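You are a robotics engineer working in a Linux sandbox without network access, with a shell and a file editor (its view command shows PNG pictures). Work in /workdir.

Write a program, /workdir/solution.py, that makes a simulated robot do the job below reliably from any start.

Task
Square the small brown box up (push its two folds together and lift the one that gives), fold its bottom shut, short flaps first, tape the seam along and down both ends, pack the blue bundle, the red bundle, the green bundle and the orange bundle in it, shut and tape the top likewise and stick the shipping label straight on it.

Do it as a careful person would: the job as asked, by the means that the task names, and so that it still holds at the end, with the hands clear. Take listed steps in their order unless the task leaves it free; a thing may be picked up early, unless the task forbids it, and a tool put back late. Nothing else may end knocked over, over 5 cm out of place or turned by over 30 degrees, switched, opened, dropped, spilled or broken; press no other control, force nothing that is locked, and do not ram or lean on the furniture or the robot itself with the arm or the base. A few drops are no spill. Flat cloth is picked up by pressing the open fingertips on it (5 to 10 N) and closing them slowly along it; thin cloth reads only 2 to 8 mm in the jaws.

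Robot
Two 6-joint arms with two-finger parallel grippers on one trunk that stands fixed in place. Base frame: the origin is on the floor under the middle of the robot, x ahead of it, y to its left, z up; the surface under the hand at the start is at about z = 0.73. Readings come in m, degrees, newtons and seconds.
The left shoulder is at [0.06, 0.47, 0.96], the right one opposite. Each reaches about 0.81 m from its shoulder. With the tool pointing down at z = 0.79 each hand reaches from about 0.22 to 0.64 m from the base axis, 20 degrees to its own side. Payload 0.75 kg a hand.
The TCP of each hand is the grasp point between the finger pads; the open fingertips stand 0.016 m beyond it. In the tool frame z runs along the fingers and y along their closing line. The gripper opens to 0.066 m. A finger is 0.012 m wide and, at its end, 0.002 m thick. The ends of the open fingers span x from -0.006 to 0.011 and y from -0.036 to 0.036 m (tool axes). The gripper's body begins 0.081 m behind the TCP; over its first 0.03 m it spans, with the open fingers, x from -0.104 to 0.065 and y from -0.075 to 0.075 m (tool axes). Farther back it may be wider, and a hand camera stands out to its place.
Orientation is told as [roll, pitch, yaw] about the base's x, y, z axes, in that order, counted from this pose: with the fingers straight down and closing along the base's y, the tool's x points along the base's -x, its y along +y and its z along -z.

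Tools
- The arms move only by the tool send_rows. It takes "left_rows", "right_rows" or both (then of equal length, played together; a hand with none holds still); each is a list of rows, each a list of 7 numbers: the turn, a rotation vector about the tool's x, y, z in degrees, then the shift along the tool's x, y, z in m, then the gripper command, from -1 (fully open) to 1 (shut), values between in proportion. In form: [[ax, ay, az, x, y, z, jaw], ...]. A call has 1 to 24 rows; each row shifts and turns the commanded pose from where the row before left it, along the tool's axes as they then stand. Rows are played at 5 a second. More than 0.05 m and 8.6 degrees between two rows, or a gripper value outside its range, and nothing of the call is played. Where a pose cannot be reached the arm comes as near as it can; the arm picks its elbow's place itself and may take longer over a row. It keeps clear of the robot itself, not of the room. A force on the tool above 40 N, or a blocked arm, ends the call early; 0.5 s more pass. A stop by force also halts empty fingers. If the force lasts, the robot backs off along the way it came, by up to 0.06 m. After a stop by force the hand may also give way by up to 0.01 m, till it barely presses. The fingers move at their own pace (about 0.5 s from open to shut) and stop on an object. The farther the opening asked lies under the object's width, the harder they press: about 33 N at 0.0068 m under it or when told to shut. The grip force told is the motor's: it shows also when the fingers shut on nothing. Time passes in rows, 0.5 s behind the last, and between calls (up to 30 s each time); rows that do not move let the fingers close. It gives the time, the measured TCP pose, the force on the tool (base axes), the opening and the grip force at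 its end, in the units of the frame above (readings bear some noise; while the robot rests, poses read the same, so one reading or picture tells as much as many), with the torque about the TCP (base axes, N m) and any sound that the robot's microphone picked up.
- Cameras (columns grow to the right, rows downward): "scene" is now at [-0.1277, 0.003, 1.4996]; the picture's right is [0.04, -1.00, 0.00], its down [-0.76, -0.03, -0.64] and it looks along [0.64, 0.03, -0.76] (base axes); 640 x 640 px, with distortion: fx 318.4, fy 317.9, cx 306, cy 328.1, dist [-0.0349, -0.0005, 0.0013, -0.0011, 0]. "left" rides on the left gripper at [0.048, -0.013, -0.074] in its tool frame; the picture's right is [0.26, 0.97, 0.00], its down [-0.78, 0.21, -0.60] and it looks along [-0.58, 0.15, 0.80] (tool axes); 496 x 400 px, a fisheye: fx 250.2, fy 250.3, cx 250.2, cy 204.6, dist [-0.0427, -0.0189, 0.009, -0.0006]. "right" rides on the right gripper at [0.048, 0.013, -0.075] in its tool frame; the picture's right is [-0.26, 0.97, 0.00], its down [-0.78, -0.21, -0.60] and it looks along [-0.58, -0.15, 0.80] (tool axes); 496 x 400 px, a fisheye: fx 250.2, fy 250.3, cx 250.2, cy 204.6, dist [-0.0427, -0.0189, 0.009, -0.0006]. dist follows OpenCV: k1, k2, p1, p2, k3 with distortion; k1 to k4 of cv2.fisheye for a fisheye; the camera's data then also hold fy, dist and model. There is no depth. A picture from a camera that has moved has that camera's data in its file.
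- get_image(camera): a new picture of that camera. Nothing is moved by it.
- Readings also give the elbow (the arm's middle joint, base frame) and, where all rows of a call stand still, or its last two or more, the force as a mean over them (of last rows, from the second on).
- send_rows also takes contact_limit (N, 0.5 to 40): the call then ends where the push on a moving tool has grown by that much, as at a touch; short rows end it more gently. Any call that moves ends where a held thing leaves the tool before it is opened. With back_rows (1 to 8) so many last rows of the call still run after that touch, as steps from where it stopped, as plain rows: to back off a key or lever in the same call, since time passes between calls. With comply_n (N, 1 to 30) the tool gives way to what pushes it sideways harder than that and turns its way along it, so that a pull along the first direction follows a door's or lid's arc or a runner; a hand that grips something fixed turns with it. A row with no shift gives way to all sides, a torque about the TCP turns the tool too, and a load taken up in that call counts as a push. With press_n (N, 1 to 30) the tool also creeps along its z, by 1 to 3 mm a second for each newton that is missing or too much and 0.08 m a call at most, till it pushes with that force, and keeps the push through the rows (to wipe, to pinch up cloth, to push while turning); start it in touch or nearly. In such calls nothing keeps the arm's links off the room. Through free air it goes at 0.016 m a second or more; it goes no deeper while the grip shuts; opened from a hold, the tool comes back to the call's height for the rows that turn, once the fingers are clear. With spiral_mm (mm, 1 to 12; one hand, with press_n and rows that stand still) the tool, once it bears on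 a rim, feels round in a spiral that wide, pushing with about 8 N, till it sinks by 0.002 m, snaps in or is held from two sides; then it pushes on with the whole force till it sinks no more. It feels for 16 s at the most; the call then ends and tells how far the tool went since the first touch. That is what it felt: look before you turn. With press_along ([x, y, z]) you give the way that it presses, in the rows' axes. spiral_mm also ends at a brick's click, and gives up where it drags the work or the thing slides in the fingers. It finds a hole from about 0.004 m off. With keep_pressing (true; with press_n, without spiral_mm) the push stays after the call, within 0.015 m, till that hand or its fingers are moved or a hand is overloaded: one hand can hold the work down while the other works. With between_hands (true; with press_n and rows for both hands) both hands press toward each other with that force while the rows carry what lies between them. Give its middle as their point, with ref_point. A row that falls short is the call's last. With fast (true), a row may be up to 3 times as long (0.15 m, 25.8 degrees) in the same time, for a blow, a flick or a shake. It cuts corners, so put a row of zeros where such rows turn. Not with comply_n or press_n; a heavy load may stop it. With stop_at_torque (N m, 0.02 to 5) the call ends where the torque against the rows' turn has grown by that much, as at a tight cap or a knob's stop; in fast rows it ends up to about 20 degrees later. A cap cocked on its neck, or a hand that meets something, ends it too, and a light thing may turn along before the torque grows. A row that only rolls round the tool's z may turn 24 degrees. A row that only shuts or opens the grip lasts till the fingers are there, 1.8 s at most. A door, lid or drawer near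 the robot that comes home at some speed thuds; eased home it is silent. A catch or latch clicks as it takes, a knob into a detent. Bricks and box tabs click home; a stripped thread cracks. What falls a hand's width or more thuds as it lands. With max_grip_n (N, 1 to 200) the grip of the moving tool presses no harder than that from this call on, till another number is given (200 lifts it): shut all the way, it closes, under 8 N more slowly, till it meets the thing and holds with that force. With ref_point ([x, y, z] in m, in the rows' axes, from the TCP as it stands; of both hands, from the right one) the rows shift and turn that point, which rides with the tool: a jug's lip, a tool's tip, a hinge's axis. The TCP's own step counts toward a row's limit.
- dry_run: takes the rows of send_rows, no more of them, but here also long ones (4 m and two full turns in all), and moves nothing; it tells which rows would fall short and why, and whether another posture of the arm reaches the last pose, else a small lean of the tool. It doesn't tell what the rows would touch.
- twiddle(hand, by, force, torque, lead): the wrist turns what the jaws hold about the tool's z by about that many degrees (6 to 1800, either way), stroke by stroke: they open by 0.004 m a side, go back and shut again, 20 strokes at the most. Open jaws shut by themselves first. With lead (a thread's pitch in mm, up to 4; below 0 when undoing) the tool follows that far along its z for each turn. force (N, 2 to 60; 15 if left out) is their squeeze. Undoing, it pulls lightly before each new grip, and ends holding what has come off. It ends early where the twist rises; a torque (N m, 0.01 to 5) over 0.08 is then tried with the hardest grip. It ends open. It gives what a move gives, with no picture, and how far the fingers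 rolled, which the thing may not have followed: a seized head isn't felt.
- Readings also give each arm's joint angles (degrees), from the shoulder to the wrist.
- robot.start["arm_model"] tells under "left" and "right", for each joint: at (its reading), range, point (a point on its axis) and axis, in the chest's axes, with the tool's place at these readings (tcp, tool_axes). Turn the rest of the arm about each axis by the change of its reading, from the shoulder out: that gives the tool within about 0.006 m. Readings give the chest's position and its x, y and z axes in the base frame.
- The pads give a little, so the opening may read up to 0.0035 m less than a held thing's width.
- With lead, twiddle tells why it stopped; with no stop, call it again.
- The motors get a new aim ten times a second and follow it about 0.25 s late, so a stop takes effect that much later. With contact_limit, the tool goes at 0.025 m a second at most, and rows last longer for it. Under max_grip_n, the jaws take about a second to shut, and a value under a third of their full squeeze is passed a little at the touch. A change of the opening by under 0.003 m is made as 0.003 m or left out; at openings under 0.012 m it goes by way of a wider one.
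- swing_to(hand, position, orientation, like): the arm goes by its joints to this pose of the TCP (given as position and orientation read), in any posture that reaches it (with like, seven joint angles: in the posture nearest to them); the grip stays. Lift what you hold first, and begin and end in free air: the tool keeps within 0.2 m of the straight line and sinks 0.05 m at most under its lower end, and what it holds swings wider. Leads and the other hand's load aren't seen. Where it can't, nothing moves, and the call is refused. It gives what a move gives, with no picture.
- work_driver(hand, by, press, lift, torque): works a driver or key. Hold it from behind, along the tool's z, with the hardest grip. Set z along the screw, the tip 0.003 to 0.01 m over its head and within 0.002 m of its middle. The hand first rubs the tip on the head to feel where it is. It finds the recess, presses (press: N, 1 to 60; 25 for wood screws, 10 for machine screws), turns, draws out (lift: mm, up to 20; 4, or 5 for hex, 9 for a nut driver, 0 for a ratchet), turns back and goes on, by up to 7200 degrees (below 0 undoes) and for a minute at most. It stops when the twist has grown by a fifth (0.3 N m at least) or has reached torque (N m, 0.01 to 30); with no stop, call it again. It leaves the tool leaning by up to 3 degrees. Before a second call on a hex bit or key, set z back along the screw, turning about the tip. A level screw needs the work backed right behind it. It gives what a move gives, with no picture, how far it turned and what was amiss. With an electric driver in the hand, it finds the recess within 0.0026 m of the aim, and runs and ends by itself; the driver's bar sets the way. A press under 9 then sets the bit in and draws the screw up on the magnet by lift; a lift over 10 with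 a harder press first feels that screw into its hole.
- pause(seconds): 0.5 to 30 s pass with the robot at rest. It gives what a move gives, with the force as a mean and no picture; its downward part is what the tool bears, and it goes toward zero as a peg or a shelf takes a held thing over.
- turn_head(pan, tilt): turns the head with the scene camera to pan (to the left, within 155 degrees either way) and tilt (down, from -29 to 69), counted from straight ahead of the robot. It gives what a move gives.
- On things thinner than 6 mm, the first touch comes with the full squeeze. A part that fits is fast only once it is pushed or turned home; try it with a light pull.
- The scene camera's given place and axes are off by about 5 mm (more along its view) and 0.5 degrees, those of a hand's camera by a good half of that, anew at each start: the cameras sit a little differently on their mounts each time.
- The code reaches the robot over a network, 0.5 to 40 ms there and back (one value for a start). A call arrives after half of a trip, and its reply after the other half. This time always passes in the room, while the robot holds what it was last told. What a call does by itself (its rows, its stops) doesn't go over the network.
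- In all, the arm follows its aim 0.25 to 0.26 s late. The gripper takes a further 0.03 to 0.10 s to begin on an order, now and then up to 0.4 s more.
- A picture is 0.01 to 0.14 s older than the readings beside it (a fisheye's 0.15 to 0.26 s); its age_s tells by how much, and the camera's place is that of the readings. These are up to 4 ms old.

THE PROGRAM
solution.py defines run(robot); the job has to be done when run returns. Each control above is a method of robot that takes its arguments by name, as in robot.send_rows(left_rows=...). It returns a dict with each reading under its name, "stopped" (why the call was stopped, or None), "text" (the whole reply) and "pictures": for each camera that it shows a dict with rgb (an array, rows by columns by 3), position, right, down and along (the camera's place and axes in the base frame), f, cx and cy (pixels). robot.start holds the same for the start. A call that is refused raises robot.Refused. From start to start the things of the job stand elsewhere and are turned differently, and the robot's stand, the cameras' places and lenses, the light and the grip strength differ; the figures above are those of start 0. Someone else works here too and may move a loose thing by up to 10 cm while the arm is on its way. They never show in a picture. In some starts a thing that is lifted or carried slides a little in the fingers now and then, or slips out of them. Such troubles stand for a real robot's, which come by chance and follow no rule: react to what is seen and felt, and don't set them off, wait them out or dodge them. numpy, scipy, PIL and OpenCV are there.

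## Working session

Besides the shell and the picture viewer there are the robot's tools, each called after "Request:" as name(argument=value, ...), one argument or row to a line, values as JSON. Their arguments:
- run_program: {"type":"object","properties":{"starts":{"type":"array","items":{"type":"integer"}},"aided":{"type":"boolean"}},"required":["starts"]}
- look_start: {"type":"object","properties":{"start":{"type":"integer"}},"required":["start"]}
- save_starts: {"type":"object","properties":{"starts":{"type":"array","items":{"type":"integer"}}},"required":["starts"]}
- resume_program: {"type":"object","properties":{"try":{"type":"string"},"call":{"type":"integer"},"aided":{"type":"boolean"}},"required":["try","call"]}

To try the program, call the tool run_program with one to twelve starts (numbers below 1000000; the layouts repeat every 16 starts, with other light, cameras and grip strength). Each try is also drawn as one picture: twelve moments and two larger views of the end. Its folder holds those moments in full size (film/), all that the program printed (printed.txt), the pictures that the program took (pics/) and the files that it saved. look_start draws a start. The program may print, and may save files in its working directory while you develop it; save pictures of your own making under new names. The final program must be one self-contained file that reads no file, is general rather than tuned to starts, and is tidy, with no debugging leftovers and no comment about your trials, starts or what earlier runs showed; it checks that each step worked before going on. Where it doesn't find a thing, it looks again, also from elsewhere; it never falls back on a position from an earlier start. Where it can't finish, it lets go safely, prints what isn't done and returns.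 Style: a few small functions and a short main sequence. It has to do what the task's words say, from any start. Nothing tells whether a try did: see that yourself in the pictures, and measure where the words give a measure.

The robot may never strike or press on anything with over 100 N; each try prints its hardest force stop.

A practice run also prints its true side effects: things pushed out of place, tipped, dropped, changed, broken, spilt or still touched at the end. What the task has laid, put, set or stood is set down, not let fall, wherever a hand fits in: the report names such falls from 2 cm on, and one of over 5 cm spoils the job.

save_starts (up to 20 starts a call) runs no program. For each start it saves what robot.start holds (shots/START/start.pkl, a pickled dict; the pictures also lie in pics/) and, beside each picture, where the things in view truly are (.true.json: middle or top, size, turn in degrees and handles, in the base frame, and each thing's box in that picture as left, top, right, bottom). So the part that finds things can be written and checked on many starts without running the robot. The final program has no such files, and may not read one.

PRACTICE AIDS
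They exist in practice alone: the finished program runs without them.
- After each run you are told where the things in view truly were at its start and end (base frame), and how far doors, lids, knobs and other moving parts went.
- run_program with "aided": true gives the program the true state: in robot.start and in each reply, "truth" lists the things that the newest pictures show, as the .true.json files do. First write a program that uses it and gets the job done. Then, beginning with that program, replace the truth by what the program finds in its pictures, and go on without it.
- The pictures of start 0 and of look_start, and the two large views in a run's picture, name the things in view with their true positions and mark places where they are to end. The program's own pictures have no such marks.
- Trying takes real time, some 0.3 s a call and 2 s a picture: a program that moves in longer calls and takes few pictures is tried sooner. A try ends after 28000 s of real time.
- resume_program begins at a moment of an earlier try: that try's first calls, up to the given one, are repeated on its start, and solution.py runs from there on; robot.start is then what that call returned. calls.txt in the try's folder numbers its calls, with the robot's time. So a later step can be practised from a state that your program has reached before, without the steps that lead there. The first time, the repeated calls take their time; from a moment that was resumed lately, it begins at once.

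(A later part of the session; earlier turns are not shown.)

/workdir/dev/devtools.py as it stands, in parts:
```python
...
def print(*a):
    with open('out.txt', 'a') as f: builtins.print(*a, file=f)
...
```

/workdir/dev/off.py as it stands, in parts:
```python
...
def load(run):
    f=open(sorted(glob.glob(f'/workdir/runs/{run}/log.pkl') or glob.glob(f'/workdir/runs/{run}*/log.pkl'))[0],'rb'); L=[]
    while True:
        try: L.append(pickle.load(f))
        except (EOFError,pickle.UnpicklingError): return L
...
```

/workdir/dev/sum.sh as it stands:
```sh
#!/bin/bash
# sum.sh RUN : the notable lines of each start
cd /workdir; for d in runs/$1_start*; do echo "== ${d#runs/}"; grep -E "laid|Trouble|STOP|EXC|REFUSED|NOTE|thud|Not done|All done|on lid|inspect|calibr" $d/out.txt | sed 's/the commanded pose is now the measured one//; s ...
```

Request:
run_program(
  starts=[35,42,32,43,45,46],
  aided=true,
)

```text
start 35: the program ran to its end; ended at 1268 s after 1031 calls; force stops 0; side effects: none; picture: runs/084_start35/film.png
truly, at the start (base frame, m): small brown box middle [0.446, 0.073, 0.732], turned -90.0 degrees; blue bundle middle [0.28, 0.12, 0.78], turned 89.0 degrees; small brown box inside top [0.391, 0.073, 0.816], turned -90.0 degrees; red bundle middle [0.352, 0.299, 0.78], turned -39.0 degrees; green bundle middle [0.505, 0.282, 0.78], turned -95.0 degrees; orange bundle middle [0.636, 0.353, 0.78], turned -141.0 degrees; shipping label middle [0.391, -0.267, 0.805], turned -105.0 degrees; small brown box back bottom flap middle [0.343, -0.092, 0.741], turned to 0.0 degrees (shut 90.0, open 0.0); small brown box back wall middle [0.446, -0.092, 0.741], turned to 178.0 degrees (shut 90.0, open 0.0); small brown box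 front bottom flap middle [0.343, 0.073, 0.732], turned to 0.0 degrees (shut 90.0, open 0.0); small brown box left bottom flap middle [0.347, 0.1, 0.739], turned to 0.0 degrees (shut 90.0, open 0.0); label feeder middle [0.416, -0.273, 0.767], turned -105.0 degrees; small brown box left wall middle [0.446, 0.1, 0.739], turned to 2.0 degrees (shut 90.0, open 0.0); small brown box back top flap middle [0.549, -0.092, 0.741], turned to 0.0 degrees (shut 90.0, open 0.0); small brown box front top flap middle [0.549, 0.073, 0.732], turned to 0.0 degrees (shut 90.0, open 0.0); small brown box left top flap middle [0.545, 0.1, 0.739], turned to 0.0 degrees (shut 90.0, open 0.0)
truly, at the end (base frame, m): small brown box middle [0.421, 0.014, 0.792], turned -29.0 degrees; shipping label middle [0.367, -0.103, 0.855], turned 62.0 degrees; red tape gun middle [0.509, -0.435, 0.759], turned 8.0 degrees; label feeder middle [0.417, -0.273, 0.767], turned -105.0 degrees; small brown box back top flap middle [0.365, -0.099, 0.853], turned to 90.2 degrees (shut 90.0, open 0.0); small brown box back wall middle [0.344, -0.136, 0.792], turned to 92.0 degrees (shut 90.0, open 0.0); small brown box right top flap middle [0.443, -0.096, 0.849], turned to 89.9 degrees (shut 90.0, open 0.0)
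truly, parts that move: small brown box back bottom flap turns from 90 (shut) to 0 (open) degrees: 0 at the start, 0 to 90.3 on the way, 90 at the end; small brown box back wall turns from 90 (shut) to 0 (open) degrees: 178 at the start, 45.1 to 178 on the way, 92 at the end; small brown box front bottom flap turns from 90 (shut) to 0 (open) degrees: 0 at the start, 0 to 90.3 on the way, 90 at the end; small brown box left bottom flap turns from 90 (shut) to 0 (open) degrees: 0 at the start, -0.9 to 145.9 on the way, 89.7 at the end; small brown box left wall turns from 90 (shut) to 0 (open) degrees: 2 at the start, 2 to 134.9 on the way, 88 at the end; small brown box back top flap turns from 90 (shut) to 0 (open) degrees: 0 at the start, -0.4 to 90.3 on the way, 90.2 at the end; small brown box front top flap turns from 90 (shut) to 0 (open) degrees: 0 at the start, -0.4 to 90.3 on the way, 90.2 at the end; small brown box left top flap turns from 90 (shut) to 0 (open) degrees: 0 at the start, -1.1 to 99.9 on the way, 89.9 at the end

start 42: the program ran to its end; ended at 1120 s after 975 calls; force stops 1, the hardest at 40 N; side effects: none; picture: runs/084_start42/film.png
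truly, at the start (base frame, m): small brown box middle [0.455, -0.019, 0.732], turned -89.0 degrees; blue bundle middle [0.375, 0.277, 0.78], turned -120.0 degrees; small brown box inside top [0.4, -0.02, 0.816], turned -89.0 degrees; red bundle middle [0.466, 0.21, 0.78], turned -91.0 degrees; green bundle middle [0.534, 0.315, 0.78], turned -88.0 degrees; orange bundle middle [0.688, 0.216, 0.78], turned 59.0 degrees; shipping label middle [0.545, -0.38, 0.805], turned -83.0 degrees; small brown box left bottom flap middle [0.356, 0.007, 0.739], turned to 0.0 degrees (shut 90.0, open 0.0); small brown box front bottom flap middle [0.352, -0.021, 0.732], turned to 0.0 degrees (shut 90.0, open 0.0); small brown box back bottom flap middle [0.355, -0.186, 0.741], turned to 0.0 degrees (shut 90.0, open 0.0); small brown box left wall middle [0.454, 0.008, 0.739], turned to 2.0 degrees (shut 90.0, open 0.0); small brown box back wall middle [0.457, -0.184, 0.741], turned to 178.0 degrees (shut 90.0, open 0.0); small brown box left top flap middle [0.553, 0.01, 0.739], turned to 0.0 degrees (shut 90.0, open 0.0); small brown box front top flap middle [0.557, -0.018, 0.732], turned to 0.0 degrees (shut 90.0, open 0.0); small brown box back top flap middle [0.56, -0.183, 0.741], turned to 0.0 degrees (shut 90.0, open 0.0)
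truly, at the end (base frame, m): small brown box middle [0.449, 0.026, 0.792], turned -93.0 degrees; blue bundle middle [0.363, -0.061, 0.787], turned 177.0 degrees; red bundle middle [0.367, -0.023, 0.787], turned 177.0 degrees; green bundle middle [0.369, 0.1, 0.787], turned 179.0 degrees; orange bundle middle [0.576, 0.299, 0.748], turned 58.0 degrees; shipping label middle [0.545, -0.38, 0.805], turned -83.0 degrees; label feeder middle [0.571, -0.377, 0.767], turned -83.0 degrees; small brown box left top flap middle [0.371, 0.133, 0.891], turned to 9.2 degrees (shut 90.0, open 0.0); red tape gun middle [0.561, -0.591, 0.759], turned -5.0 degrees; small brown box right top flap middle [0.359, -0.083, 0.891], turned to 0.0 degrees (shut 90.0, open 0.0); small brown box left wall middle [0.371, 0.14, 0.792], turned to 87.7 degrees (shut 90.0, open 0.0)
truly, parts that move: small brown box left bottom flap turns from 90 (shut) to 0 (open) degrees: 0 at the start, -1 to 143.6 on the way, 89.8 at the end; small brown box front bottom flap turns from 90 (shut) to 0 (open) degrees: 0 at the start, 0 to 90.3 on the way, 90.1 at the end; small brown box back bottom flap turns from 90 (shut) to 0 (open) degrees: 0 at the start, 0 to 90.3 on the way, 90.1 at the end; small brown box left wall turns from 90 (shut) to 0 (open) degrees: 2 at the start, 2 to 135 on the way, 87.7 at the end; small brown box back wall turns from 90 (shut) to 0 (open) degrees: 178 at the start, 45 to 178 on the way, 92.3 at the end; small brown box left top flap turns from 90 (shut) to 0 (open) degrees: 0 at the start, -1.1 to 28.9 on the way, 9.2 at the end; small brown box front top flap turns from 90 (shut) to 0 (open) degrees: 0 at the start, 0 to 2.4 on the way, 1.1 at the end; small brown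 box back top flap turns from 90 (shut) to 0 (open) degrees: 0 at the start, -1.5 to 1.3 on the way, 0.8 at the end

start 32: the program ran to its end; ended at 1254 s after 1038 calls; force stops 0; side effects: none; picture: runs/084_start32/film.png
truly, at the start (base frame, m): small brown box middle [0.374, -0.004, 0.732], turned -67.0 degrees; blue bundle middle [0.308, 0.216, 0.78], turned -81.0 degrees; small brown box inside top [0.324, -0.025, 0.816], turned -67.0 degrees; red bundle middle [0.46, 0.269, 0.78], turned 17.0 degrees; green bundle middle [0.622, 0.327, 0.78], turned 106.0 degrees; orange bundle middle [0.476, 0.171, 0.78], turned -3.0 degrees; shipping label middle [0.463, -0.37, 0.805], turned -90.0 degrees; small brown box left bottom flap middle [0.273, -0.017, 0.739], turned to 0.0 degrees (shut 90.0, open 0.0); small brown box front bottom flap middle [0.28, -0.044, 0.732], turned to 0.0 degrees (shut 90.0, open 0.0); small brown box back bottom flap middle [0.345, -0.196, 0.741], turned to 0.0 degrees (shut 90.0, open 0.0); small brown box left wall middle [0.364, 0.022, 0.739], turned to 2.0 degrees (shut 90.0, open 0.0); small brown box back wall middle [0.439, -0.155, 0.741], turned to 178.0 degrees (shut 90.0, open 0.0); small brown box left top flap middle [0.454, 0.061, 0.739], turned to 0.0 degrees (shut 90.0, open 0.0); small brown box front top flap middle [0.469, 0.037, 0.732], turned to 0.0 degrees (shut 90.0, open 0.0); small brown box back top flap middle [0.534, -0.115, 0.741], turned to 0.0 degrees (shut 90.0, open 0.0)
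truly, at the end (base frame, m): small brown box middle [0.435, -0.007, 0.792], turned -32.0 degrees; shipping label middle [0.371, -0.11, 0.855], turned 58.0 degrees; label feeder middle [0.489, -0.37, 0.767], turned -90.0 degrees; red tape gun middle [0.45, -0.592, 0.759], turned 22.0 degrees; small brown box back top flap middle [0.368, -0.115, 0.853], turned to 90.2 degrees (shut 90.0, open 0.0); small brown box back wall middle [0.346, -0.15, 0.792], turned to 90.2 degrees (shut 90.0, open 0.0); small brown box right top flap middle [0.45, -0.115, 0.849], turned to 89.9 degrees (shut 90.0, open 0.0); small brown box right wall middle [0.486, -0.138, 0.792], turned to 89.8 degrees (shut 90.0, open 0.0)
truly, parts that move: small brown box left bottom flap turns from 90 (shut) to 0 (open) degrees: 0 at the start, -0.1 to 144.1 on the way, 89.7 at the end; small brown box front bottom flap turns from 90 (shut) to 0 (open) degrees: 0 at the start, 0 to 90.3 on the way, 90 at the end; small brown box back bottom flap turns from 90 (shut) to 0 (open) degrees: 0 at the start, 0 to 90.3 on the way, 90 at the end; small brown box left wall turns from 90 (shut) to 0 (open) degrees: 2 at the start, 2 to 135 on the way, 89.8 at the end; small brown box back wall turns from 90 (shut) to 0 (open) degrees: 178 at the start, 45 to 178 on the way, 90.2 at the end; small brown box left top flap turns from 90 (shut) to 0 (open) degrees: 0 at the start, -0.3 to 100 on the way, 89.9 at the end; small brown box front top flap turns from 90 (shut) to 0 (open) degrees: 0 at the start, -0.9 to 90.3 on the way, 90.2 at the end; small brown box back top flap turns from 90 (shut) to 0 (open) degrees: 0 at the start, -2.1 to 90.3 on the way, 90.2 at the end

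start 43: the program ran to its end; ended at 574 s after 429 calls; force stops 5, the hardest at 40 N; side effects: none; picture: runs/084_start43/film.png
truly, at the start (base frame, m): blue bundle middle [0.311, 0.423, 0.78], turned 71.0 degrees; small brown box inside top [0.395, 0.153, 0.816], turned -91.0 degrees; red bundle middle [0.414, 0.355, 0.78], turned -113.0 degrees; green bundle middle [0.507, 0.4, 0.78], turned -96.0 degrees; orange bundle middle [0.643, 0.45, 0.78], turned 106.0 degrees; shipping label middle [0.534, -0.215, 0.805], turned -87.0 degrees; small brown box back bottom flap middle [0.345, -0.012, 0.741], turned to 0.0 degrees (shut 90.0, open 0.0); small brown box front bottom flap middle [0.347, 0.153, 0.732], turned to 0.0 degrees (shut 90.0, open 0.0); small brown box back wall middle [0.447, -0.013, 0.741], turned to 178.0 degrees (shut 90.0, open 0.0); small brown box left bottom flap middle [0.352, 0.181, 0.739], turned to 0.0 degrees (shut 90.0, open 0.0); small brown box left wall middle [0.45, 0.179, 0.739], turned to 2.0 degrees (shut 90.0, open 0.0); small brown box back top flap middle [0.55, -0.015, 0.741], turned to 0.0 degrees (shut 90.0, open 0.0); small brown box front top flap middle [0.553, 0.15, 0.732], turned to 0.0 degrees (shut 90.0, open 0.0); small brown box left top flap middle [0.549, 0.178, 0.739], turned to 0.0 degrees (shut 90.0, open 0.0); label feeder middle [0.56, -0.214, 0.767], turned -87.0 degrees
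truly, at the end (base frame, m): small brown box middle [0.344, -0.158, 0.874], turned -28.0 degrees; blue bundle middle [0.295, 0.433, 0.78], turned 72.0 degrees; small brown box inside top [0.384, -0.084, 0.929], turned -28.0 degrees; red bundle middle [0.417, 0.472, 0.78], turned -112.0 degrees; green bundle middle [0.516, 0.406, 0.78], turned -81.0 degrees; orange bundle middle [0.643, 0.45, 0.78], turned 106.0 degrees; shipping label middle [0.534, -0.215, 0.805], turned -87.0 degrees; red tape gun middle [0.449, -0.396, 0.759], turned -5.0 degrees; small brown box front bottom flap middle [0.364, -0.121, 0.934], turned to 90.2 degrees (shut 90.0, open 0.0); small brown box right bottom flap middle [0.448, -0.117, 0.931], turned to 90.0 degrees (shut 90.0, open 0.0); small brown box right wall middle [0.484, -0.137, 0.874], turned to 88.3 degrees (shut 90.0, open 0.0); small brown box front top flap middle [0.344, -0.157, 0.771], turned to 1.3 degrees (shut 90.0, open 0.0); label feeder middle [0.56, -0.214, 0.767], turned -87.0 degrees; small brown box left bottom flap middle [0.324, -0.052, 0.931], turned to 90.0 degrees (shut 90.0, open 0.0); small brown box back bottom flap middle [0.408, -0.048, 0.934], turned to 90.3 degrees (shut 90.0, open 0.0); small brown box right top flap middle [0.483, -0.137, 0.775], turned to 1.3 degrees (shut 90.0, open 0.0)
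truly, parts that move: small brown box back bottom flap turns from 90 (shut) to 0 (open) degrees: 0 at the start, 0 to 90.3 on the way, 90.3 at the end; small brown box front bottom flap turns from 90 (shut) to 0 (open) degrees: 0 at the start, 0 to 90.3 on the way, 90.2 at the end; small brown box back wall turns from 90 (shut) to 0 (open) degrees: 178 at the start, 45.1 to 178 on the way, 91.7 at the end; small brown box left bottom flap turns from 90 (shut) to 0 (open) degrees: 0 at the start, -1.4 to 144.1 on the way, 90 at the end; small brown box left wall turns from 90 (shut) to 0 (open) degrees: 2 at the start, 2 to 134.9 on the way, 88.3 at the end; small brown box back top flap turns from 90 (shut) to 0 (open) degrees: 0 at the start, -0.1 to 3.5 on the way, 1.5 at the end; small brown box front top flap turns from 90 (shut) to 0 (open) degrees: 0 at the start, -0.9 to 2.5 on the way, 1.3 at the end; small brown box left top flap turns from 90 (shut) to 0 (open) degrees: 0 at the start, 0 to 0 on the way, 0 at the end

start 45: the program ran to its end; ended at 1875 s after 1435 calls; force stops 1, the hardest at 40 N; side effects: none; picture: runs/084_start45/film.png
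truly, at the start (base frame, m): small brown box middle [0.421, 0.039, 0.732], turned -93.0 degrees; blue bundle middle [0.3, 0.257, 0.78], turned 78.0 degrees; small brown box inside top [0.367, 0.042, 0.816], turned -93.0 degrees; red bundle middle [0.426, 0.379, 0.78], turned 131.0 degrees; green bundle middle [0.549, 0.225, 0.78], turned -98.0 degrees; orange bundle middle [0.698, 0.304, 0.78], turned -91.0 degrees; shipping label middle [0.49, -0.317, 0.805], turned -101.0 degrees; small brown box back bottom flap middle [0.309, -0.12, 0.741], turned to 0.0 degrees (shut 90.0, open 0.0); small brown box back wall middle [0.412, -0.126, 0.741], turned to 178.0 degrees (shut 90.0, open 0.0); small brown box front bottom flap middle [0.319, 0.045, 0.732], turned to 0.0 degrees (shut 90.0, open 0.0); small brown box left bottom flap middle [0.325, 0.072, 0.739], turned to 0.0 degrees (shut 90.0, open 0.0); small brown box left wall middle [0.423, 0.067, 0.739], turned to 2.0 degrees (shut 90.0, open 0.0); small brown box back top flap middle [0.514, -0.132, 0.741], turned to 0.0 degrees (shut 90.0, open 0.0); small brown box front top flap middle [0.524, 0.033, 0.732], turned to 0.0 degrees (shut 90.0, open 0.0); small brown box left top flap middle [0.522, 0.061, 0.739], turned to 0.0 degrees (shut 90.0, open 0.0); label feeder middle [0.516, -0.322, 0.767], turned -101.0 degrees
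truly, at the end (base frame, m): small brown box middle [0.426, -0.013, 0.792], turned -34.0 degrees; shipping label middle [0.358, -0.116, 0.855], turned 55.0 degrees; red tape gun middle [0.475, -0.53, 0.759], turned 12.0 degrees; label feeder middle [0.516, -0.322, 0.767], turned -101.0 degrees; small brown box back top flap middle [0.359, -0.12, 0.853], turned to 90.2 degrees (shut 90.0, open 0.0); small brown box right top flap middle [0.438, -0.124, 0.849], turned to 89.9 degrees (shut 90.0, open 0.0); small brown box back wall middle [0.335, -0.155, 0.792], turned to 91.8 degrees (shut 90.0, open 0.0); small brown box right wall middle [0.473, -0.147, 0.792], turned to 88.2 degrees (shut 90.0, open 0.0)
truly, parts that move: small brown box back bottom flap turns from 90 (shut) to 0 (open) degrees: 0 at the start, 0 to 90.3 on the way, 90 at the end; small brown box back wall turns from 90 (shut) to 0 (open) degrees: 178 at the start, 45 to 178 on the way, 91.8 at the end; small brown box front bottom flap turns from 90 (shut) to 0 (open) degrees: 0 at the start, 0 to 90.3 on the way, 90 at the end; small brown box left bottom flap turns from 90 (shut) to 0 (open) degrees: 0 at the start, -1.9 to 143.3 on the way, 89.7 at the end; small brown box left wall turns from 90 (shut) to 0 (open) degrees: 2 at the start, 2 to 135 on the way, 88.2 at the end; small brown box back top flap turns from 90 (shut) to 0 (open) degrees: 0 at the start, -1.8 to 90.3 on the way, 90.2 at the end; small brown box front top flap turns from 90 (shut) to 0 (open) degrees: 0 at the start, 0 to 90.3 on the way, 90.2 at the end; small brown box left top flap turns from 90 (shut) to 0 (open) degrees: 0 at the start, -0.5 to 100 on the way, 89.9 at the end

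start 46: the program ran to its end; ended at 1252 s after 1049 calls; force stops 0; side effects: none; picture: runs/084_start46/film.png
truly, at the start (base frame, m): blue bundle middle [0.309, 0.219, 0.78], turned 73.0 degrees; small brown box inside top [0.377, -0.039, 0.816], turned -88.0 degrees; red bundle middle [0.416, 0.21, 0.78], turned -91.0 degrees; green bundle middle [0.534, 0.187, 0.78], turned -72.0 degrees; orange bundle middle [0.612, 0.282, 0.78], turned -87.0 degrees; shipping label middle [0.521, -0.39, 0.805], turned -90.0 degrees; small brown box left bottom flap middle [0.332, -0.013, 0.739], turned to 0.0 degrees (shut 90.0, open 0.0); small brown box front bottom flap middle [0.329, -0.04, 0.732], turned to 0.0 degrees (shut 90.0, open 0.0); small brown box back bottom flap middle [0.334, -0.205, 0.741], turned to 0.0 degrees (shut 90.0, open 0.0); small brown box left wall middle [0.43, -0.01, 0.739], turned to 2.0 degrees (shut 90.0, open 0.0); small brown box back wall middle [0.436, -0.202, 0.741], turned to 178.0 degrees (shut 90.0, open 0.0); small brown box left top flap middle [0.529, -0.007, 0.739], turned to 0.0 degrees (shut 90.0, open 0.0); small brown box front top flap middle [0.534, -0.034, 0.732], turned to 0.0 degrees (shut 90.0, open 0.0); small brown box back top flap middle [0.539, -0.199, 0.741], turned to 0.0 degrees (shut 90.0, open 0.0)
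truly, at the end (base frame, m): small brown box middle [0.424, -0.002, 0.792], turned -32.0 degrees; shipping label middle [0.36, -0.107, 0.855], turned 58.0 degrees; red tape gun middle [0.435, -0.558, 0.759], turned 6.0 degrees; label feeder middle [0.547, -0.39, 0.767], turned -90.0 degrees; small brown box back top flap middle [0.362, -0.112, 0.853], turned to 90.2 degrees (shut 90.0, open 0.0); small brown box back wall middle [0.34, -0.148, 0.792], turned to 92.0 degrees (shut 90.0, open 0.0); small brown box right top flap middle [0.441, -0.113, 0.849], turned to 89.9 degrees (shut 90.0, open 0.0); small brown box right wall middle [0.477, -0.134, 0.792], turned to 88.0 degrees (shut 90.0, open 0.0)
truly, parts that move: small brown box left bottom flap turns from 90 (shut) to 0 (open) degrees: 0 at the start, -1.4 to 142.9 on the way, 89.7 at the end; small brown box front bottom flap turns from 90 (shut) to 0 (open) degrees: 0 at the start, 0 to 90.3 on the way, 90 at the end; small brown box back bottom flap turns from 90 (shut) to 0 (open) degrees: 0 at the start, 0 to 90.3 on the way, 90 at the end; small brown box left wall turns from 90 (shut) to 0 (open) degrees: 2 at the start, 2 to 135 on the way, 88 at the end; small brown box back wall turns from 90 (shut) to 0 (open) degrees: 178 at the start, 45 to 178 on the way, 92 at the end; small brown box left top flap turns from 90 (shut) to 0 (open) degrees: 0 at the start, -1.3 to 99.3 on the way, 89.9 at the end; small brown box front top flap turns from 90 (shut) to 0 (open) degrees: 0 at the start, -2.2 to 90.3 on the way, 90.2 at the end; small brown box back top flap turns from 90 (shut) to 0 (open) degrees: 0 at the start, -2.5 to 90.3 on the way, 90.2 at the end
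```

```bash
cd /workdir; dev/sum.sh 084 170
```

```text
== 084_start32
   calibrated 0.81
   REFUSED 326 swing_to it found no way there; nothing moved
   laid ['r', 'r', 'r', 'r', '', 'r', 'snap', '']
   laid ['r', 'r', 'r', 'r', 'r', 'r', 'snap', '']
   REFUSED 842 swing_to it found no way there; nothing moved
   laid ['r', 'r', 'r', 'r', 'r', '', 'snap', '']
   on lid 0.37 [30.  6.] -0.1
   on lid 0.97 [-1. -5.] -0.4
   on lid 0.97 [-1. -4.] -0.4
All done.
== 084_start35
   calibrated 0.82
   laid ['r', 'r', 'r', 'r', 'r', 'r', 'snap', '']
   STOP 640 pack/move/_played stopped in row 2 (left hand): the held thing left the tool; the commanded pose i
Trouble in pack: stopped in row 2 (left hand): the held thing left the tool;  640
   laid ['r', 'r', 'r', 'r', 'r', 'r', 'snap', '']
   on lid 0.48 [61. 10.] -0.4
   NOTE 904 stick_label/take_label/enter right hand out of reach, : row 6 (row 6: the arm would meet the robot's body; short by 0.008 m and 0.0 degrees)
Trouble in stick_label: a pose is out of reach 904
   on lid 0.48 [61.  9.] -0.3
   on lid 0.96 [-7.  3.] 0.4
   on lid 0.96 [-7.  3.] 0.3
All done.
== 084_start42
   calibrated 0.82
   REFUSED 322 swing_to it found no way there; nothing moved
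   laid ['r', 'r', 'r', 'r', 'r', '', 'snap', '']
Trouble in pack: the orange bundle could not be taken 720
   STOP 758 pack/take_bundle/move stopped in row 6 (left hand): the force on the tool passed its limit at 40 N (th
Trouble in pack: stopped in row 6 (left hand): the force on the tool passed its limit at 40 N (the readings are from after the stop);  758
Trouble in pack: the orange bundle could not be taken 834
Trouble in pack: the orange bundle could not be taken 904
Trouble in pack: the orange bundle could not be taken 974
Not done: pack the orange bundle; turn it for the tape; fold its top shut; tape its top; stick the label on; lay the tape gun back
== 084_start43
   calibrated 0.9
   laid ['r', 'r', 'r', 'r', 'r', 'r', 'snap', '']
   STOP 380 tape_seam/return_gun/put_back stopped in row 11 (right hand): the force on the tool passed its limit at 40 N (
Trouble in tape_seam: stopped in row 11 (right hand): the force on the tool passed its limit at 40 N (the readings are from after the stop);  380
   STOP 389 let_go/put_back/move stopped in row 11 (right hand): the force on the tool passed its limit at 40 N (
Trouble in tape_seam: stopped in row 11 (right hand): the force on the tool passed its limit at 40 N (the readings are from after the stop);  389
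   STOP 398 let_go/put_back/move stopped in row 11 (right hand): the force on the tool passed its limit at 40 N (
Trouble in tape_seam: stopped in row 11 (right hand): the force on the tool passed its limit at 40 N (the readings are from after the stop);  398
   STOP 406 let_go/put_back/move stopped in row 11 (right hand): the force on the tool passed its limit at 40 N (
Trouble in tape_seam: stopped in row 11 (right hand): the force on the tool passed its limit at 40 N (the readings are from after the stop);  406
   STOP 415 let_go/put_back/move stopped in row 11 (right hand): the force on the tool passed its limit at 40 N (
Trouble in tape_seam: stopped in row 11 (right hand): the force on the tool passed its limit at 40 N (the readings are from after the stop);  415
Not done: tape its bottom; lay it down; stand it on its bottom; pack the blue bundle; pack the red bundle; pack the green bundle; pack the orange bundle; turn it for the 
== 084_start45
   calibrated 0.87
   REFUSED 303 swing_to it found no way there; nothing moved
   laid ['r', '', 'r', 'r', 'r', 'r', 'snap', '']
   laid ['r', 'r', 'r', 'r', 'r', 'r', 'snap', '']
   REFUSED 871 swing_to it found no way there; nothing moved
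   laid ['r', '', 'rsnap', 'rsnap', '', '', '', '']
   laid ['r', '', 'r', 'r', 'r', '', 'snap', '']
   STOP 991 tape_seam/return_gun/put_back stopped in row 11 (right hand): the force on the tool passed its limit at 40 N (
Trouble in tape_seam: stopped in row 11 (right hand): the force on the tool passed its limit at 40 N (the readings are from after the stop);  991
   REFUSED 1030 swing_to it found no way there; nothing moved
   laid ['r', 'r', 'rsnap', '', '', '', '', '']
   laid ['r', '', 'r', 'r', '', '', 'snap', '']
Trouble in tape_seam: the tape has not taken all along 1159
   REFUSED 1186 swing_to it found no way there; nothing moved
   laid ['r', '', 'r', 'snap, r', '', '', 'snap', '']
   laid ['r', 'r', 'r', 'r', 'r', '', 'snap', '']
   on lid 0.37 [16.  6.] -0.1
   on lid 0.98 [ 1. -2.] -0.6
   on lid 0.97 [ 1. -2.] -0.6
All done.
== 084_start46
   calibrated 0.89
   STOP 320 tape_seam/run_tape/reach_for_box stopped in row 5 (right hand): the held thing left the tool; the commanded pose 
Trouble in tape_seam: stopped in row 5 (right hand): the held thing left the tool;  320
   REFUSED 362 swing_to it found no way there; nothing moved
   laid ['r', 'r', 'r', 'r', 'r', 'r', 'snap', '']
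   STOP 558 pack/reach_for_box/enter stopped in row 5 (left hand): the held thing left the tool; the commanded pose i
   SOUND 558 pack/reach_for_box/enter heard: thud
Trouble in pack: stopped in row 5 (left hand): the held thing left the tool;  558
   REFUSED 861 swing_to it found no way there; nothing moved
   laid ['r', 'r', 'r', 'r', 'r', '', 'snap', '']
   on lid 0.42 [50.  6.] 0.1
   on lid 0.97 [ 2. -2.] -0.5
   on lid 0.97 [ 2. -2.] -0.6
All done.
```

```bash
cd /workdir && python3 dev/trace.py 084_start42 640 725 -t bo -d 3 | cut -c1-200 | sed 's/box\[[^]]*\] az[0-9]* th[0-9]*//; s/bl\[[^]]*\]y[-0-9]*\(t[0-9.]*\)\?//; s/re\[[^]]*\]y[-0-9]*\(t[0-9.]*\)\?//'; grep -n "bundles" runs/084_start42/out.txt
```

```text
== 084_start42 974 calls 1120.2 s
640 pack/move_aside/take_bundle  f1 L[-0 3 8]o60   gr[365 102 787]y180 or[688 216 780]y59
641 pack/move_aside/take_bundle  f1 L[-1 3 1]o60   gr[365 102 787]y180 or[688 216 780]y59
642 pack/move_aside/take_bundle  f1 L[1 4 5]o41   gr[365 102 787]y180 or[692 214 782]y60t6
643 pack/move_aside/take_bundle  f1 L[1 4 5]o41   gr[365 102 787]y180 or[692 214 782]y60t6
644 pack/move_aside  f1 L[0 2 -1]o37   gr[365 102 787]y180 or[613 279 783]y59t20
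645 pack/move_aside/settle  f1 L[-0 2 -0]o37   gr[365 102 787]y180 or[612 278 784]y59t21
646 pack/move_aside/settle  b1 f1 L[-1 -2 0]o37   gr[365 102 787]y180 or[612 274 785]y58t21
647 pack/move_aside/settle  b1 f1 L[0 -2 1]o37   gr[365 102 787]y180 or[613 274 785]y58t21
648 pack/move_aside  f1 L[3 -2 6]o37   gr[365 102 787]y180 or[617 274 783]y58t22
649 pack/move_aside/release  f1 L[1 -1 -0]o51   gr[365 102 787]y180 or[611 277 783]y58t30
650 pack/move_aside/release  f1 L[1 -1 -1]o51   gr[365 102 787]y180 or[611 277 783]y58t30
651 pack/move_aside/release  b1 f1 L[0 -1 1]o51   gr[365 102 787]y180 or[576 299 748]y58t90
652 pack/take_bundle/grip  b1 f1 L[-2 -0 -1]o60   gr[365 102 787]y180 or[576 299 748]y58t90
653 pack/take_bundle/grip  b1 f1 L[-2 -0 -0]o60   gr[365 102 787]y180 or[576 299 748]y58t90
656 pack/take_bundle/enter  b1 f1 L[-1 -1 1]o60   gr[365 102 787]y180 or[576 299 748]y58t90
675 pack/take_bundle/grip   L[-1 0 -0]o60   gr[365 102 787]y180 or[576 299 748]y58t90
676 pack/take_bundle/grip   L[-0 0 0]o60   gr[365 102 787]y180 or[576 299 748]y58t90
678 pack/take_bundle/enter  b1 f1 l27 L[-3 -37 57]o57   gr[365 102 787]y180 or[576 299 748]y58t90
698 pack/take_bundle/grip  l8 L[0 0 0]o60   gr[365 102 787]y180 or[576 299 748]y58t90
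699 pack/take_bundle/grip  l8 L[0 0 0]o60   gr[365 102 787]y180 or[576 299 748]y58t90
701 pack/take_bundle/enter  b1 f1 l8 L[-1 1 0]o60   gr[365 102 787]y180 or[576 299 748]y58t90
725 pack/take_bundle/grip  l8 L[-0 -0 -0]o60   gr[365 102 787]y180 or[576 299 748]y58t90
4:   bundles 59 {'blue': 0.055, 'red': 0.152, 'green': 0.086, 'orange': 0.178}
29:   bundles 674 {'orange': 0.054}
30:   bundles 697 {'orange': 0.056}
31:   bundles 720 {'orange': 0.057}
34:   bundles 747 {'orange': 0.056}
38:   bundles 790 {'orange': 0.054}
39:   bundles 812 {'orange': 0.054}
40:   bundles 834 {'orange': 0.055}
43:   bundles 860 {'orange': 0.054}
44:   bundles 882 {'orange': 0.053}
45:   bundles 904 {'orange': 0.053}
48:   bundles 930 {'orange': 0.054}
49:   bundles 952 {'orange': 0.052}
50:   bundles 974 {'orange': 0.054}
```

```bash
cd /workdir && python3 dev/trace.py 084_start43 300 382 -t gF -d 3 | cut -c1-200; grep -n "gun" runs/084_start43/out.txt | head
```

```text
== 084_start43 429 calls 573.8 s
302 tape_seam/take_gun box[378 -91 874] az148 th88 f53 l88 r88 R[2 -0 1]F[-2  0  5] re[452 -393 759]y-6
303 tape_seam/take_gun/settle box[378 -91 874] az148 th88 f53 l88 r88 R[1 1 -0]F[ 1 -1  3] re[452 -393 759]y-6
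304 tape_seam/take_gun/settle box[378 -91 874] az148 th88 f53 l88 r88 R[-4 -0 -3]F[ 2  1 -4] re[452 -393 759]y-6
305 tape_seam/take_gun/settle box[378 -91 874] az148 th88 f53 l88 r88 R[-2 -0 0]F[-2 -1 -4] re[452 -393 759]y-6
308 tape_seam/take_gun box[378 -91 874] az148 th88 b53 f53 l88 r88 R[-2 -1 -1]F[-2  1 -9] re[452 -395 840]y-6t9
317 tape_seam/run_tape/reach_for_box box[378 -91 874] az148 th88 b53 f53 l88 r88 R[-1 4 -8]F[12  7  3] re[522 -173 1143]y-42t87
320 tape_seam/run_tape/reach_for_box box[378 -91 874] az148 th88 b53 f53 l88 r88 L[-3 -2 -2]F[ 2 -6  3] re[521 -173 1144]y-41t87
321 tape_seam/run_tape/reach_for_box box[378 -91 874] az148 th88 b53 f53 l88 r88 L[-1 1 -4]F[  4 -13   2] R[-1 1 1]F[8 6 0] re[522 -176 1153]y-38t88
322 tape_seam/run_tape/reach_for_box box[378 -91 874] az148 th88 b53 f53 l88 r88 L[-1 2 1]F[-2  4 -4] re[523 -176 1153]y-37t88
323 tape_seam/run_tape/reach_for_box box[378 -91 874] az148 th88 b53 f53 l88 r88 L[1 -1 1]F[  3 -12   2] R[1 -4 2]F[-6 -4 -9] re[524 -181 1154]y-38t88
329 tape_seam/run_tape box[378 -91 874] az148 th88 b90 f90 l90 r90 L[-0 -1 3]F[-2 -1 20] re[524 -181 1155]y-38t88
330 tape_seam/run_tape/roll box[378 -91 874] az148 th88 b90 f90 l90 r90 R[3 -2 -4]F[11  8  4] re[522 -180 1152]y-35t89
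331 tape_seam/run_tape/roll box[378 -91 874] az148 th88 b90 f90 l90 r90 R[3 -5 -2]F[-11  -4 -12] re[553 -201 1096]y-56t89
332 tape_seam/run_tape/roll box[378 -91 874] az148 th88 b90 f90 l90 r90 R[3 -4 -1]F[ 0  1 -1] re[572 -212 1020]y152t90
333 tape_seam/run_tape/settle box[378 -91 874] az148 th88 b90 f90 l90 r90 R[1 -3 -2]F[-1  0 -2] re[570 -210 1019]y152t90
334 tape_seam/run_tape/settle box[378 -91 874] az148 th88 b90 f90 l90 r90 R[-2 2 -2]F[-12  -4  -8] re[566 -204 1019]y151t90
335 tape_seam/run_tape/settle box[378 -91 874] az148 th88 b90 f90 l90 r90 R[-0 3 -1]F[ 5  1 -5] re[568 -204 1020]y149t90
336 tape_seam/run_tape/roll box[378 -91 874] az148 th88 b90 f90 l90 r90 R[-7 11 2]F[15  2  0] re[545 -184 1023]y150t90
337 tape_seam/run_tape/roll box[378 -91 874] az148 th88 b90 f90 l90 r90 R[-6 12 1]F[16  2 -2] re[539 -184 1028]y152t90
338 tape_seam/run_tape/roll box[378 -91 874] az148 th88 b90 f90 l90 r90 R[-6 9 2]F[16  1 -2] re[531 -187 1043]y141t90
339 tape_seam/run_tape/roll box[378 -91 874] az148 th88 b90 f90 l90 r90 R[-7 10 2]F[-3 -6 -9] re[528 -189 1068]y133t90
340 tape_seam/run_tape/roll box[378 -91 874] az148 th88 b90 f90 l90 r90 R[-2 -1 3]F[-12  -5 -10] re[554 -199 1066]y150t90
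341 tape_seam/run_tape/roll box[378 -91 874] az148 th88 b90 f90 l90 r90 R[-1 0 2]F[ 6  2 -4] re[545 -192 1097]y148t90
342 tape_seam/run_tape/roll box[378 -91 874] az148 th88 b90 f90 l90 r90 R[-1 2 -1]F[11  6  2] re[497 -161 1103]y-32t90
343 tape_seam/run_tape/roll box[378 -91 874] az148 th88 b90 f90 l90 r90 R[-3 0 4]F[ 5  4 10] re[495 -163 1095]y-31t90
344 tape_seam/run_tape/roll box[378 -91 874] az148 th88 b90 f90 l90 r90 R[-2 1 2]F[ -9  -6 -10] re[496 -162 1106]y-34t90
345 tape_seam/run_tape/roll box[378 -91 874] az148 th88 b90 f90 l90 r90 R[-2 1 1]F[10  6  2] re[477 -150 1104]y-34t90
346 tape_seam/run_tape/roll box[378 -91 874] az148 th88 b90 f90 l90 r90 R[-3 -0 4]F[5 4 8] re[475 -152 1095]y-34t90
347 tape_seam/run_tape/roll box[378 -91 874] az148 th88 b90 f90 l90 r90 R[-2 -0 4]F[4 2 7] re[409 -110 1095]y-32t90
348 tape_seam/run_tape/rise box[379 -90 874] az148 th88 b90 f90 l90 r90 L[1 2 2]F[-1  0 -4] re[409 -110 1094]y-32t90
349 tape_seam/run_tape box[378 -90 874] az148 th88 b90 f90 l90 r90 L[1 0 3]F[ 1 -2  5] re[409 -110 1094]y-32t90
350 tape_seam/run_tape box[378 -90 874] az148 th88 b90 f90 l90 r90 L[2 0 2]F[ 3 -3 22] re[408 -110 1094]y-33t90
351 tape_seam/run_tape/roll box[378 -90 874] az148 th88 b90 f90 l90 r90 R[-1 -1 3]F[-1 -5  5] re[346 -72 1098]y-33t90
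352 tape_seam/run_tape/roll box[378 -90 874] az148 th88 b90 f90 l90 r90 R[-1 -1 3]F[ 1 -6  3] re[296 -41 1098]y-32t90
353 tape_seam/run_tape/roll box[378 -90 874] az148 th88 b90 f90 l90 r90 R[-3 1 2]F[-2 -8 -8] re[281 -31 1106]y-32t90
354 tape_seam/run_tape/roll box[378 -90 874] az148 th88 b90 f90 l90 r90 R[-4 -0 0]F[  2 -12  -6] re[186 26 1071]y-32t90
355 tape_seam/run_tape/roll box[378 -90 874] az148 th88 b90 f90 l90 r90 R[-3 -0 0]F[ 1 -1 -2] re[175 33 1040]y-32t90
356 tape_seam/run_tape/roll box[378 -90 874] az148 th88 b90 f90 l90 r90 R[5 -2 0]F[-4  0 -2] re[184 31 1034]y-34t90
357 tape_seam/run_tape/roll box[378 -90 874] az148 th88 b90 f90 l90 r90 R[10 -2 0]F[-6  8 -2] re[191 28 1021]y-34t89
358 tape_seam/run_tape/roll box[380 -91 874] az149 th88 b90 f90 l90 r90 R[6 -1 -0]F[-10  16  -5] re[192 25 1002]y-33t90
359 tape_seam/run_tape/roll box[380 -91 874] az149 th88 b90 f90 l90 r90 R[5 -1 -1]F[-7 15 -6] re[205 14 1015]y-34t90
360 tape_seam/run_tape/roll box[380 -91 874] az149 th88 b90 f90 l90 r90 R[7 -2 -1]F[-6 13 -4] re[219 3 1027]y-34t89
361 tape_seam/run_tape/roll box[380 -91 874] az149 th88 b90 f90 l90 r90 R[9 -2 0]F[-3 12 -3] re[232 -5 1036]y-34t89
362 tape_seam/run_tape/roll box[380 -91 874] az149 th88 b90 f90 l90 r90 R[-3 1 2]F[  1 -10  -7] re[196 21 1036]y-33t89
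363 tape_seam/run_tape/roll box[380 -91 874] az149 th88 b90 f90 l90 r90 R[-3 1 -1]F[ 1 -3 -7] re[187 27 1038]y-33t89
364 tape_seam/run_tape/roll box[380 -91 874] az149 th88 b90 f90 l90 r90 R[-2 0 2]F[ 0  0 -9] re[219 8 1140]y-31t90
365 tape_seam/run_tape/rise box[386 -84 874] az152 th88 b90 f90 l90 r90 L[3 2 2]F[ 0  1 -3] re[219 8 1141]y-31t90
368 tape_seam/run_tape box[386 -84 874] az152 th88 b90 f90 l90 r90 R[-0 -1 4]F[ -6  -7 -12] re[398 -103 1162]y-29t90
375 tape_seam/return_gun/put_back box[386 -85 874] az152 th88 b90 f90 l90 r90 R[-3 -4 -4]F[1 0 1] re[435 -400 996]y-10t31
376 tape_seam/return_gun/put_back box[386 -85 874] az152 th88 b90 f90 l90 r90 R[-4 -0 -2]F[-4 -1  0] re[444 -397 841]y-9t2
377 tape_seam/return_gun/put_back box[386 -85 874] az152 th88 b90 f90 l90 r90 R[-1 -0 -2]F[-3  0 -2] re[446 -397 841]y-9t2
378 tape_seam/return_gun/put_back box[386 -85 874] az152 th88 b90 f90 l90 r90 R[-1 -1 -1]F[-1 -2 -6] re[447 -398 842]y-9t2
379 tape_seam/return_gun/put_back box[386 -85 874] az152 th88 b90 f90 l90 r90 R[1 1 0]F[-2 -2 -7] re[448 -395 844]y-8t3
380 tape_seam/return_gun/put_back box[386 -84 874] az152 th88 b90 f90 l90 r90 R[0 0 0]F[3 0 0] re[448 -396 766]y-9t2
381 let_go/rise box[386 -84 874] az152 th88 b90 f90 l90 r90 R[-4 -0 -7]F[  0   2 -13] re[444 -396 798]y-8t2
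3:   seek tape gun 0.85
11:   hover gun 0.58
12:gun 311 [-6.2 -1.2 -4.  -2.2 -1. ] 0.31
13:gun 328 [-7.   4.  -2.4 -1.5 -0.6] 0.46
16:gun 371 [-3.5  5.4 -3.9 -1.7 -2.2] 0.45
17:   STOP 380 tape_seam/return_gun/put_back stopped in row 11 (right hand): the force on the tool passed its limit at 40 N (
27:Not done: tape its bottom; lay it down; stand it on its bottom; pack the blue bundle; pack the red bundle; pack the green bundle; pack the orange bundle; turn it for the tape; fold its top shut; tape its top; stick the label on; lay the tape gun back
```

```bash
cd /workdir && python3 dev/trace.py 084_start43 378 390 -t gFq -d 3 | cut -c1-200 | sed 's/box\[[^]]*\] az[0-9]* th[0-9]* b90 f90 l90 r90//'; python3 dev/trace.py 084_start45 988 1000 -t gFq -d 3 | cut -c1-200| sed 's/box\[[^]]*\] az[0-9]* th[0-9]* b90 f90 l90 r90//';  python3 dev/trace.py 084_start43 300 308 -t gFq -d 3 | cut -c1-200| sed 's/box\[[^]]*\] az[0-9]* th[0-9]* //'; cat > /tmp/a.py <<'EOF'
exec(open('/workdir/dev/off.py').read())
for run,n in (('084_start43',380),('084_start45',991)):
    L=load(run); e=[e for e in L if e['n']==n][0]; print(e['read']['text'][:900]); print(len(e['args']['right_rows']))
EOF
python3 /tmp/a.py
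```

```text
== 084_start43 429 calls 573.8 s
378 tape_seam/return_gun/put_back  R[-1 -1 -1]F[-1 -2 -6]q[  25   11  156 -143   45  -12] re[447 -398 842]y-9t2
379 tape_seam/return_gun/put_back  R[1 1 0]F[-2 -2 -7]q[  25   11  156 -143   45  -12] re[448 -395 844]y-8t3
380 tape_seam/return_gun/put_back  R[0 0 0]F[3 0 0]q[  25   35  152 -151   62    2] re[448 -396 766]y-9t2
381 let_go/rise  R[-4 -0 -7]F[  0   2 -13]q[  25   22  155 -148   54   -4] re[444 -396 798]y-8t2
384 let_go/put_back/enter  R[-3 1 -3]F[2 1 1]q[  31   -3  161 -139   69  -17] re[434 -394 997]y-8t31
385 let_go/put_back  R[-3 -1 -3]F[-4 -1  0]q[  25   11  156 -143   45  -12] re[444 -397 840]y-8t2
386 let_go/put_back/settle  R[-1 -0 -2]F[-2  2 -3]q[  25   11  156 -143   45  -12] re[447 -396 841]y-8t2
387 let_go/put_back/settle  R[-1 -1 -1]F[ -1  -1 -11]q[  25   11  156 -143   45  -12] re[447 -398 842]y-9t2
388 let_go/put_back/settle  R[0 -1 -1]F[ 0  1 -9]q[  25   11  156 -143   45  -12] re[448 -397 843]y-9t2
389 let_go/put_back  R[0 0 0]F[3 1 1]q[  25   35  152 -152   63    2] re[449 -394 767]y-8t2
390 let_go/rise  R[-6 -4 -6]F[  1   1 -12]q[  25   22  155 -149   54   -4] re[443 -397 800]y-8t2
== 084_start45 1431 calls 1875.1 s
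988 tape_seam/return_gun/put_back box[381 -84 792] az145 th88 b90 r90 R[-1 -1 -2]F[-4  1  2]q[-27  14 145 126  39  22] re[475 -530 839]y9t1
989 tape_seam/return_gun/put_back box[381 -83 792] az145 th88 b90 r90 R[-1 1 -2]F[-3  1 -8]q[-27  14 145 126  39  22] re[475 -527 838]y10t1
990 tape_seam/return_gun/put_back box[381 -84 792] az145 th88 b90 r90 R[0 0 0]F[ 0  0 -9]q[-27  14 145 126  39  22] re[476 -528 841]y10t2
991 tape_seam/return_gun/put_back box[381 -83 792] az145 th88 r90 R[0 0 0]F[1 0 7]q[-27  34 143 139  51   4] re[476 -530 764]y9t2
992 let_go/rise box[381 -83 792] az145 th88 b90 r90 R[-4 3 -9]F[  3  -1 -12]q[-27  24 145 134  45  12] re[472 -527 795]y10t1
995 let_go/put_back/enter box[380 -84 792] az145 th88 r90 R[-3 1 -5]F[2 0 0]q[-34   2 151 129  65  21] re[462 -530 992]y10t31
996 let_go/put_back box[381 -83 792] az145 th88 b90 r90 R[-4 2 -3]F[-5  2  0]q[-27  14 145 126  39  22] re[472 -526 837]y10t1
997 let_go/put_back/settle box[381 -84 792] az145 th88 b90 r90 R[-2 -0 -3]F[-5  1  1]q[-27  14 145 126  39  22] re[474 -529 838]y9t1
998 let_go/put_back/settle box[381 -84 792] az145 th88 b90 r90 R[0 1 -1]F[-3  0 -3]q[-27  14 145 126  39  22] re[476 -528 839]y10t1
999 let_go/put_back/settle box[381 -84 792] az145 th88 b90 r90 R[1 1 -0]F[ 1  1 -5]q[-27  14 145 126  39  22] re[477 -527 841]y10t2
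1000 let_go/put_back box[381 -83 792] az145 th88 r90 R[1 -2 6]F[-9  4 25]q[-27  35 142 139  51   5] re[476 -530 765]y10t3
== 084_start43 429 calls 573.8 s
302 tape_seam/take_gun f53 l88 r88 R[2 -0 1]F[-2  0  5]q[  21   28  148 -150   43   -5] re[452 -393 759]y-6
303 tape_seam/take_gun/settle f53 l88 r88 R[1 1 -0]F[ 1 -1  3]q[  21   28  148 -150   43   -5] re[452 -393 759]y-6
304 tape_seam/take_gun/settle f53 l88 r88 R[-4 -0 -3]F[ 2  1 -4]q[  21   28  148 -150   43   -5] re[452 -393 759]y-6
305 tape_seam/take_gun/settle f53 l88 r88 R[-2 -0 0]F[-2 -1 -4]q[  21   28  148 -150   43   -5] re[452 -393 759]y-6
308 tape_seam/take_gun b53 f53 l88 r88 R[-2 -1 -1]F[-2  1 -9]q[  21    4  149 -126   25  -33] re[452 -395 840]y-6t9
time_s: 494.7
left_position: [0.3595, 0.4714, 1.0503]
left_orientation: [0.2, 0.0, 0.2]
left_contact_force: [2.2, 0.1, 0.7]
left_wrist_torque: [-0.02, 0.06, 0.03]
left_opening: 0.0059
left_grasp_force: 0.0
left_joint angles: [-0.2, -11.2, 0.0, 104.2, -0.2, 87.0, 0.0]
left_elbow: [0.0598, 0.4699, 1.266]
right_position: [0.3933, -0.4102, 0.7642]
right_orientation: [3.5, 56.4, 178.2]
right_contact_force: [2.7, -0.3, -0.3]
right_wrist_torque: [0.21, 1.19, -0.13]
right_opening: 0.0223
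right_grasp_force: 27.1
right_joint angles: [24.7, 34.8, 0.0, 152.0, -151.3, 62.4, 1.5]
right_elbow: [0.26, -0.378, 1.1721]
right joints allow a turn about the tool's z of: [170.0, -170.0]
chest position: [0.0002, -0.0, 0.96]
chest axes: [[1.0, 0.0, -0.0001], [0.0, 1.0, 0.0], [0.0001, 0.0, 1.0]]
head pan, tilt: [0.1, 52.0]
stops so far: 1, the hardest at 40 N
stopped in row 11 (right hand): the force on the tool
11
time_s: 1279.5
left_position: [0.3591, 0.4711, 1.0503]
left_orientation: [0.0, 0.2, -0.2]
left_contact_force: [1.9, -0.7, 0.9]
left_wrist_torque: [0.0, 0.01, 0.03]
left_opening: 0.0061
left_grasp_force: 0.0
left_joint angles: [-0.2, -11.2, 0.0, 104.2, 0.0, 87.2, -0.5]
left_elbow: [0.0599, 0.47, 1.2661]
right_position: [0.4269, -0.5459, 0.7587]
right_orientation: [-1.9, 53.6, -170.9]
right_contact_force: [1.2, -0.2, 7.0]
right_wrist_torque: [-0.34, 2.56, 0.02]
right_opening: 0.0218
right_grasp_force: 30.3
right_joint angles: [-27.2, 33.8, 0.0, 142.6, 139.6, 50.9, 4.2]
right_elbow: [0.2519, -0.569, 1.176]
right joints allow a turn about the tool's z of: [170.0, -180.0]
chest position: [-0.0001, 0.0001, 0.96]
chest axes: [[1.0, 0.0, 0.0001], [0.0, 1.0, -0.0003], [-0.0001, 0.0003, 1.0]]
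head pan, tilt: [0.0, 52.0]
stops so far: 1, the hardest at 40 N
stopped in row 11 (right hand): the force
11
```

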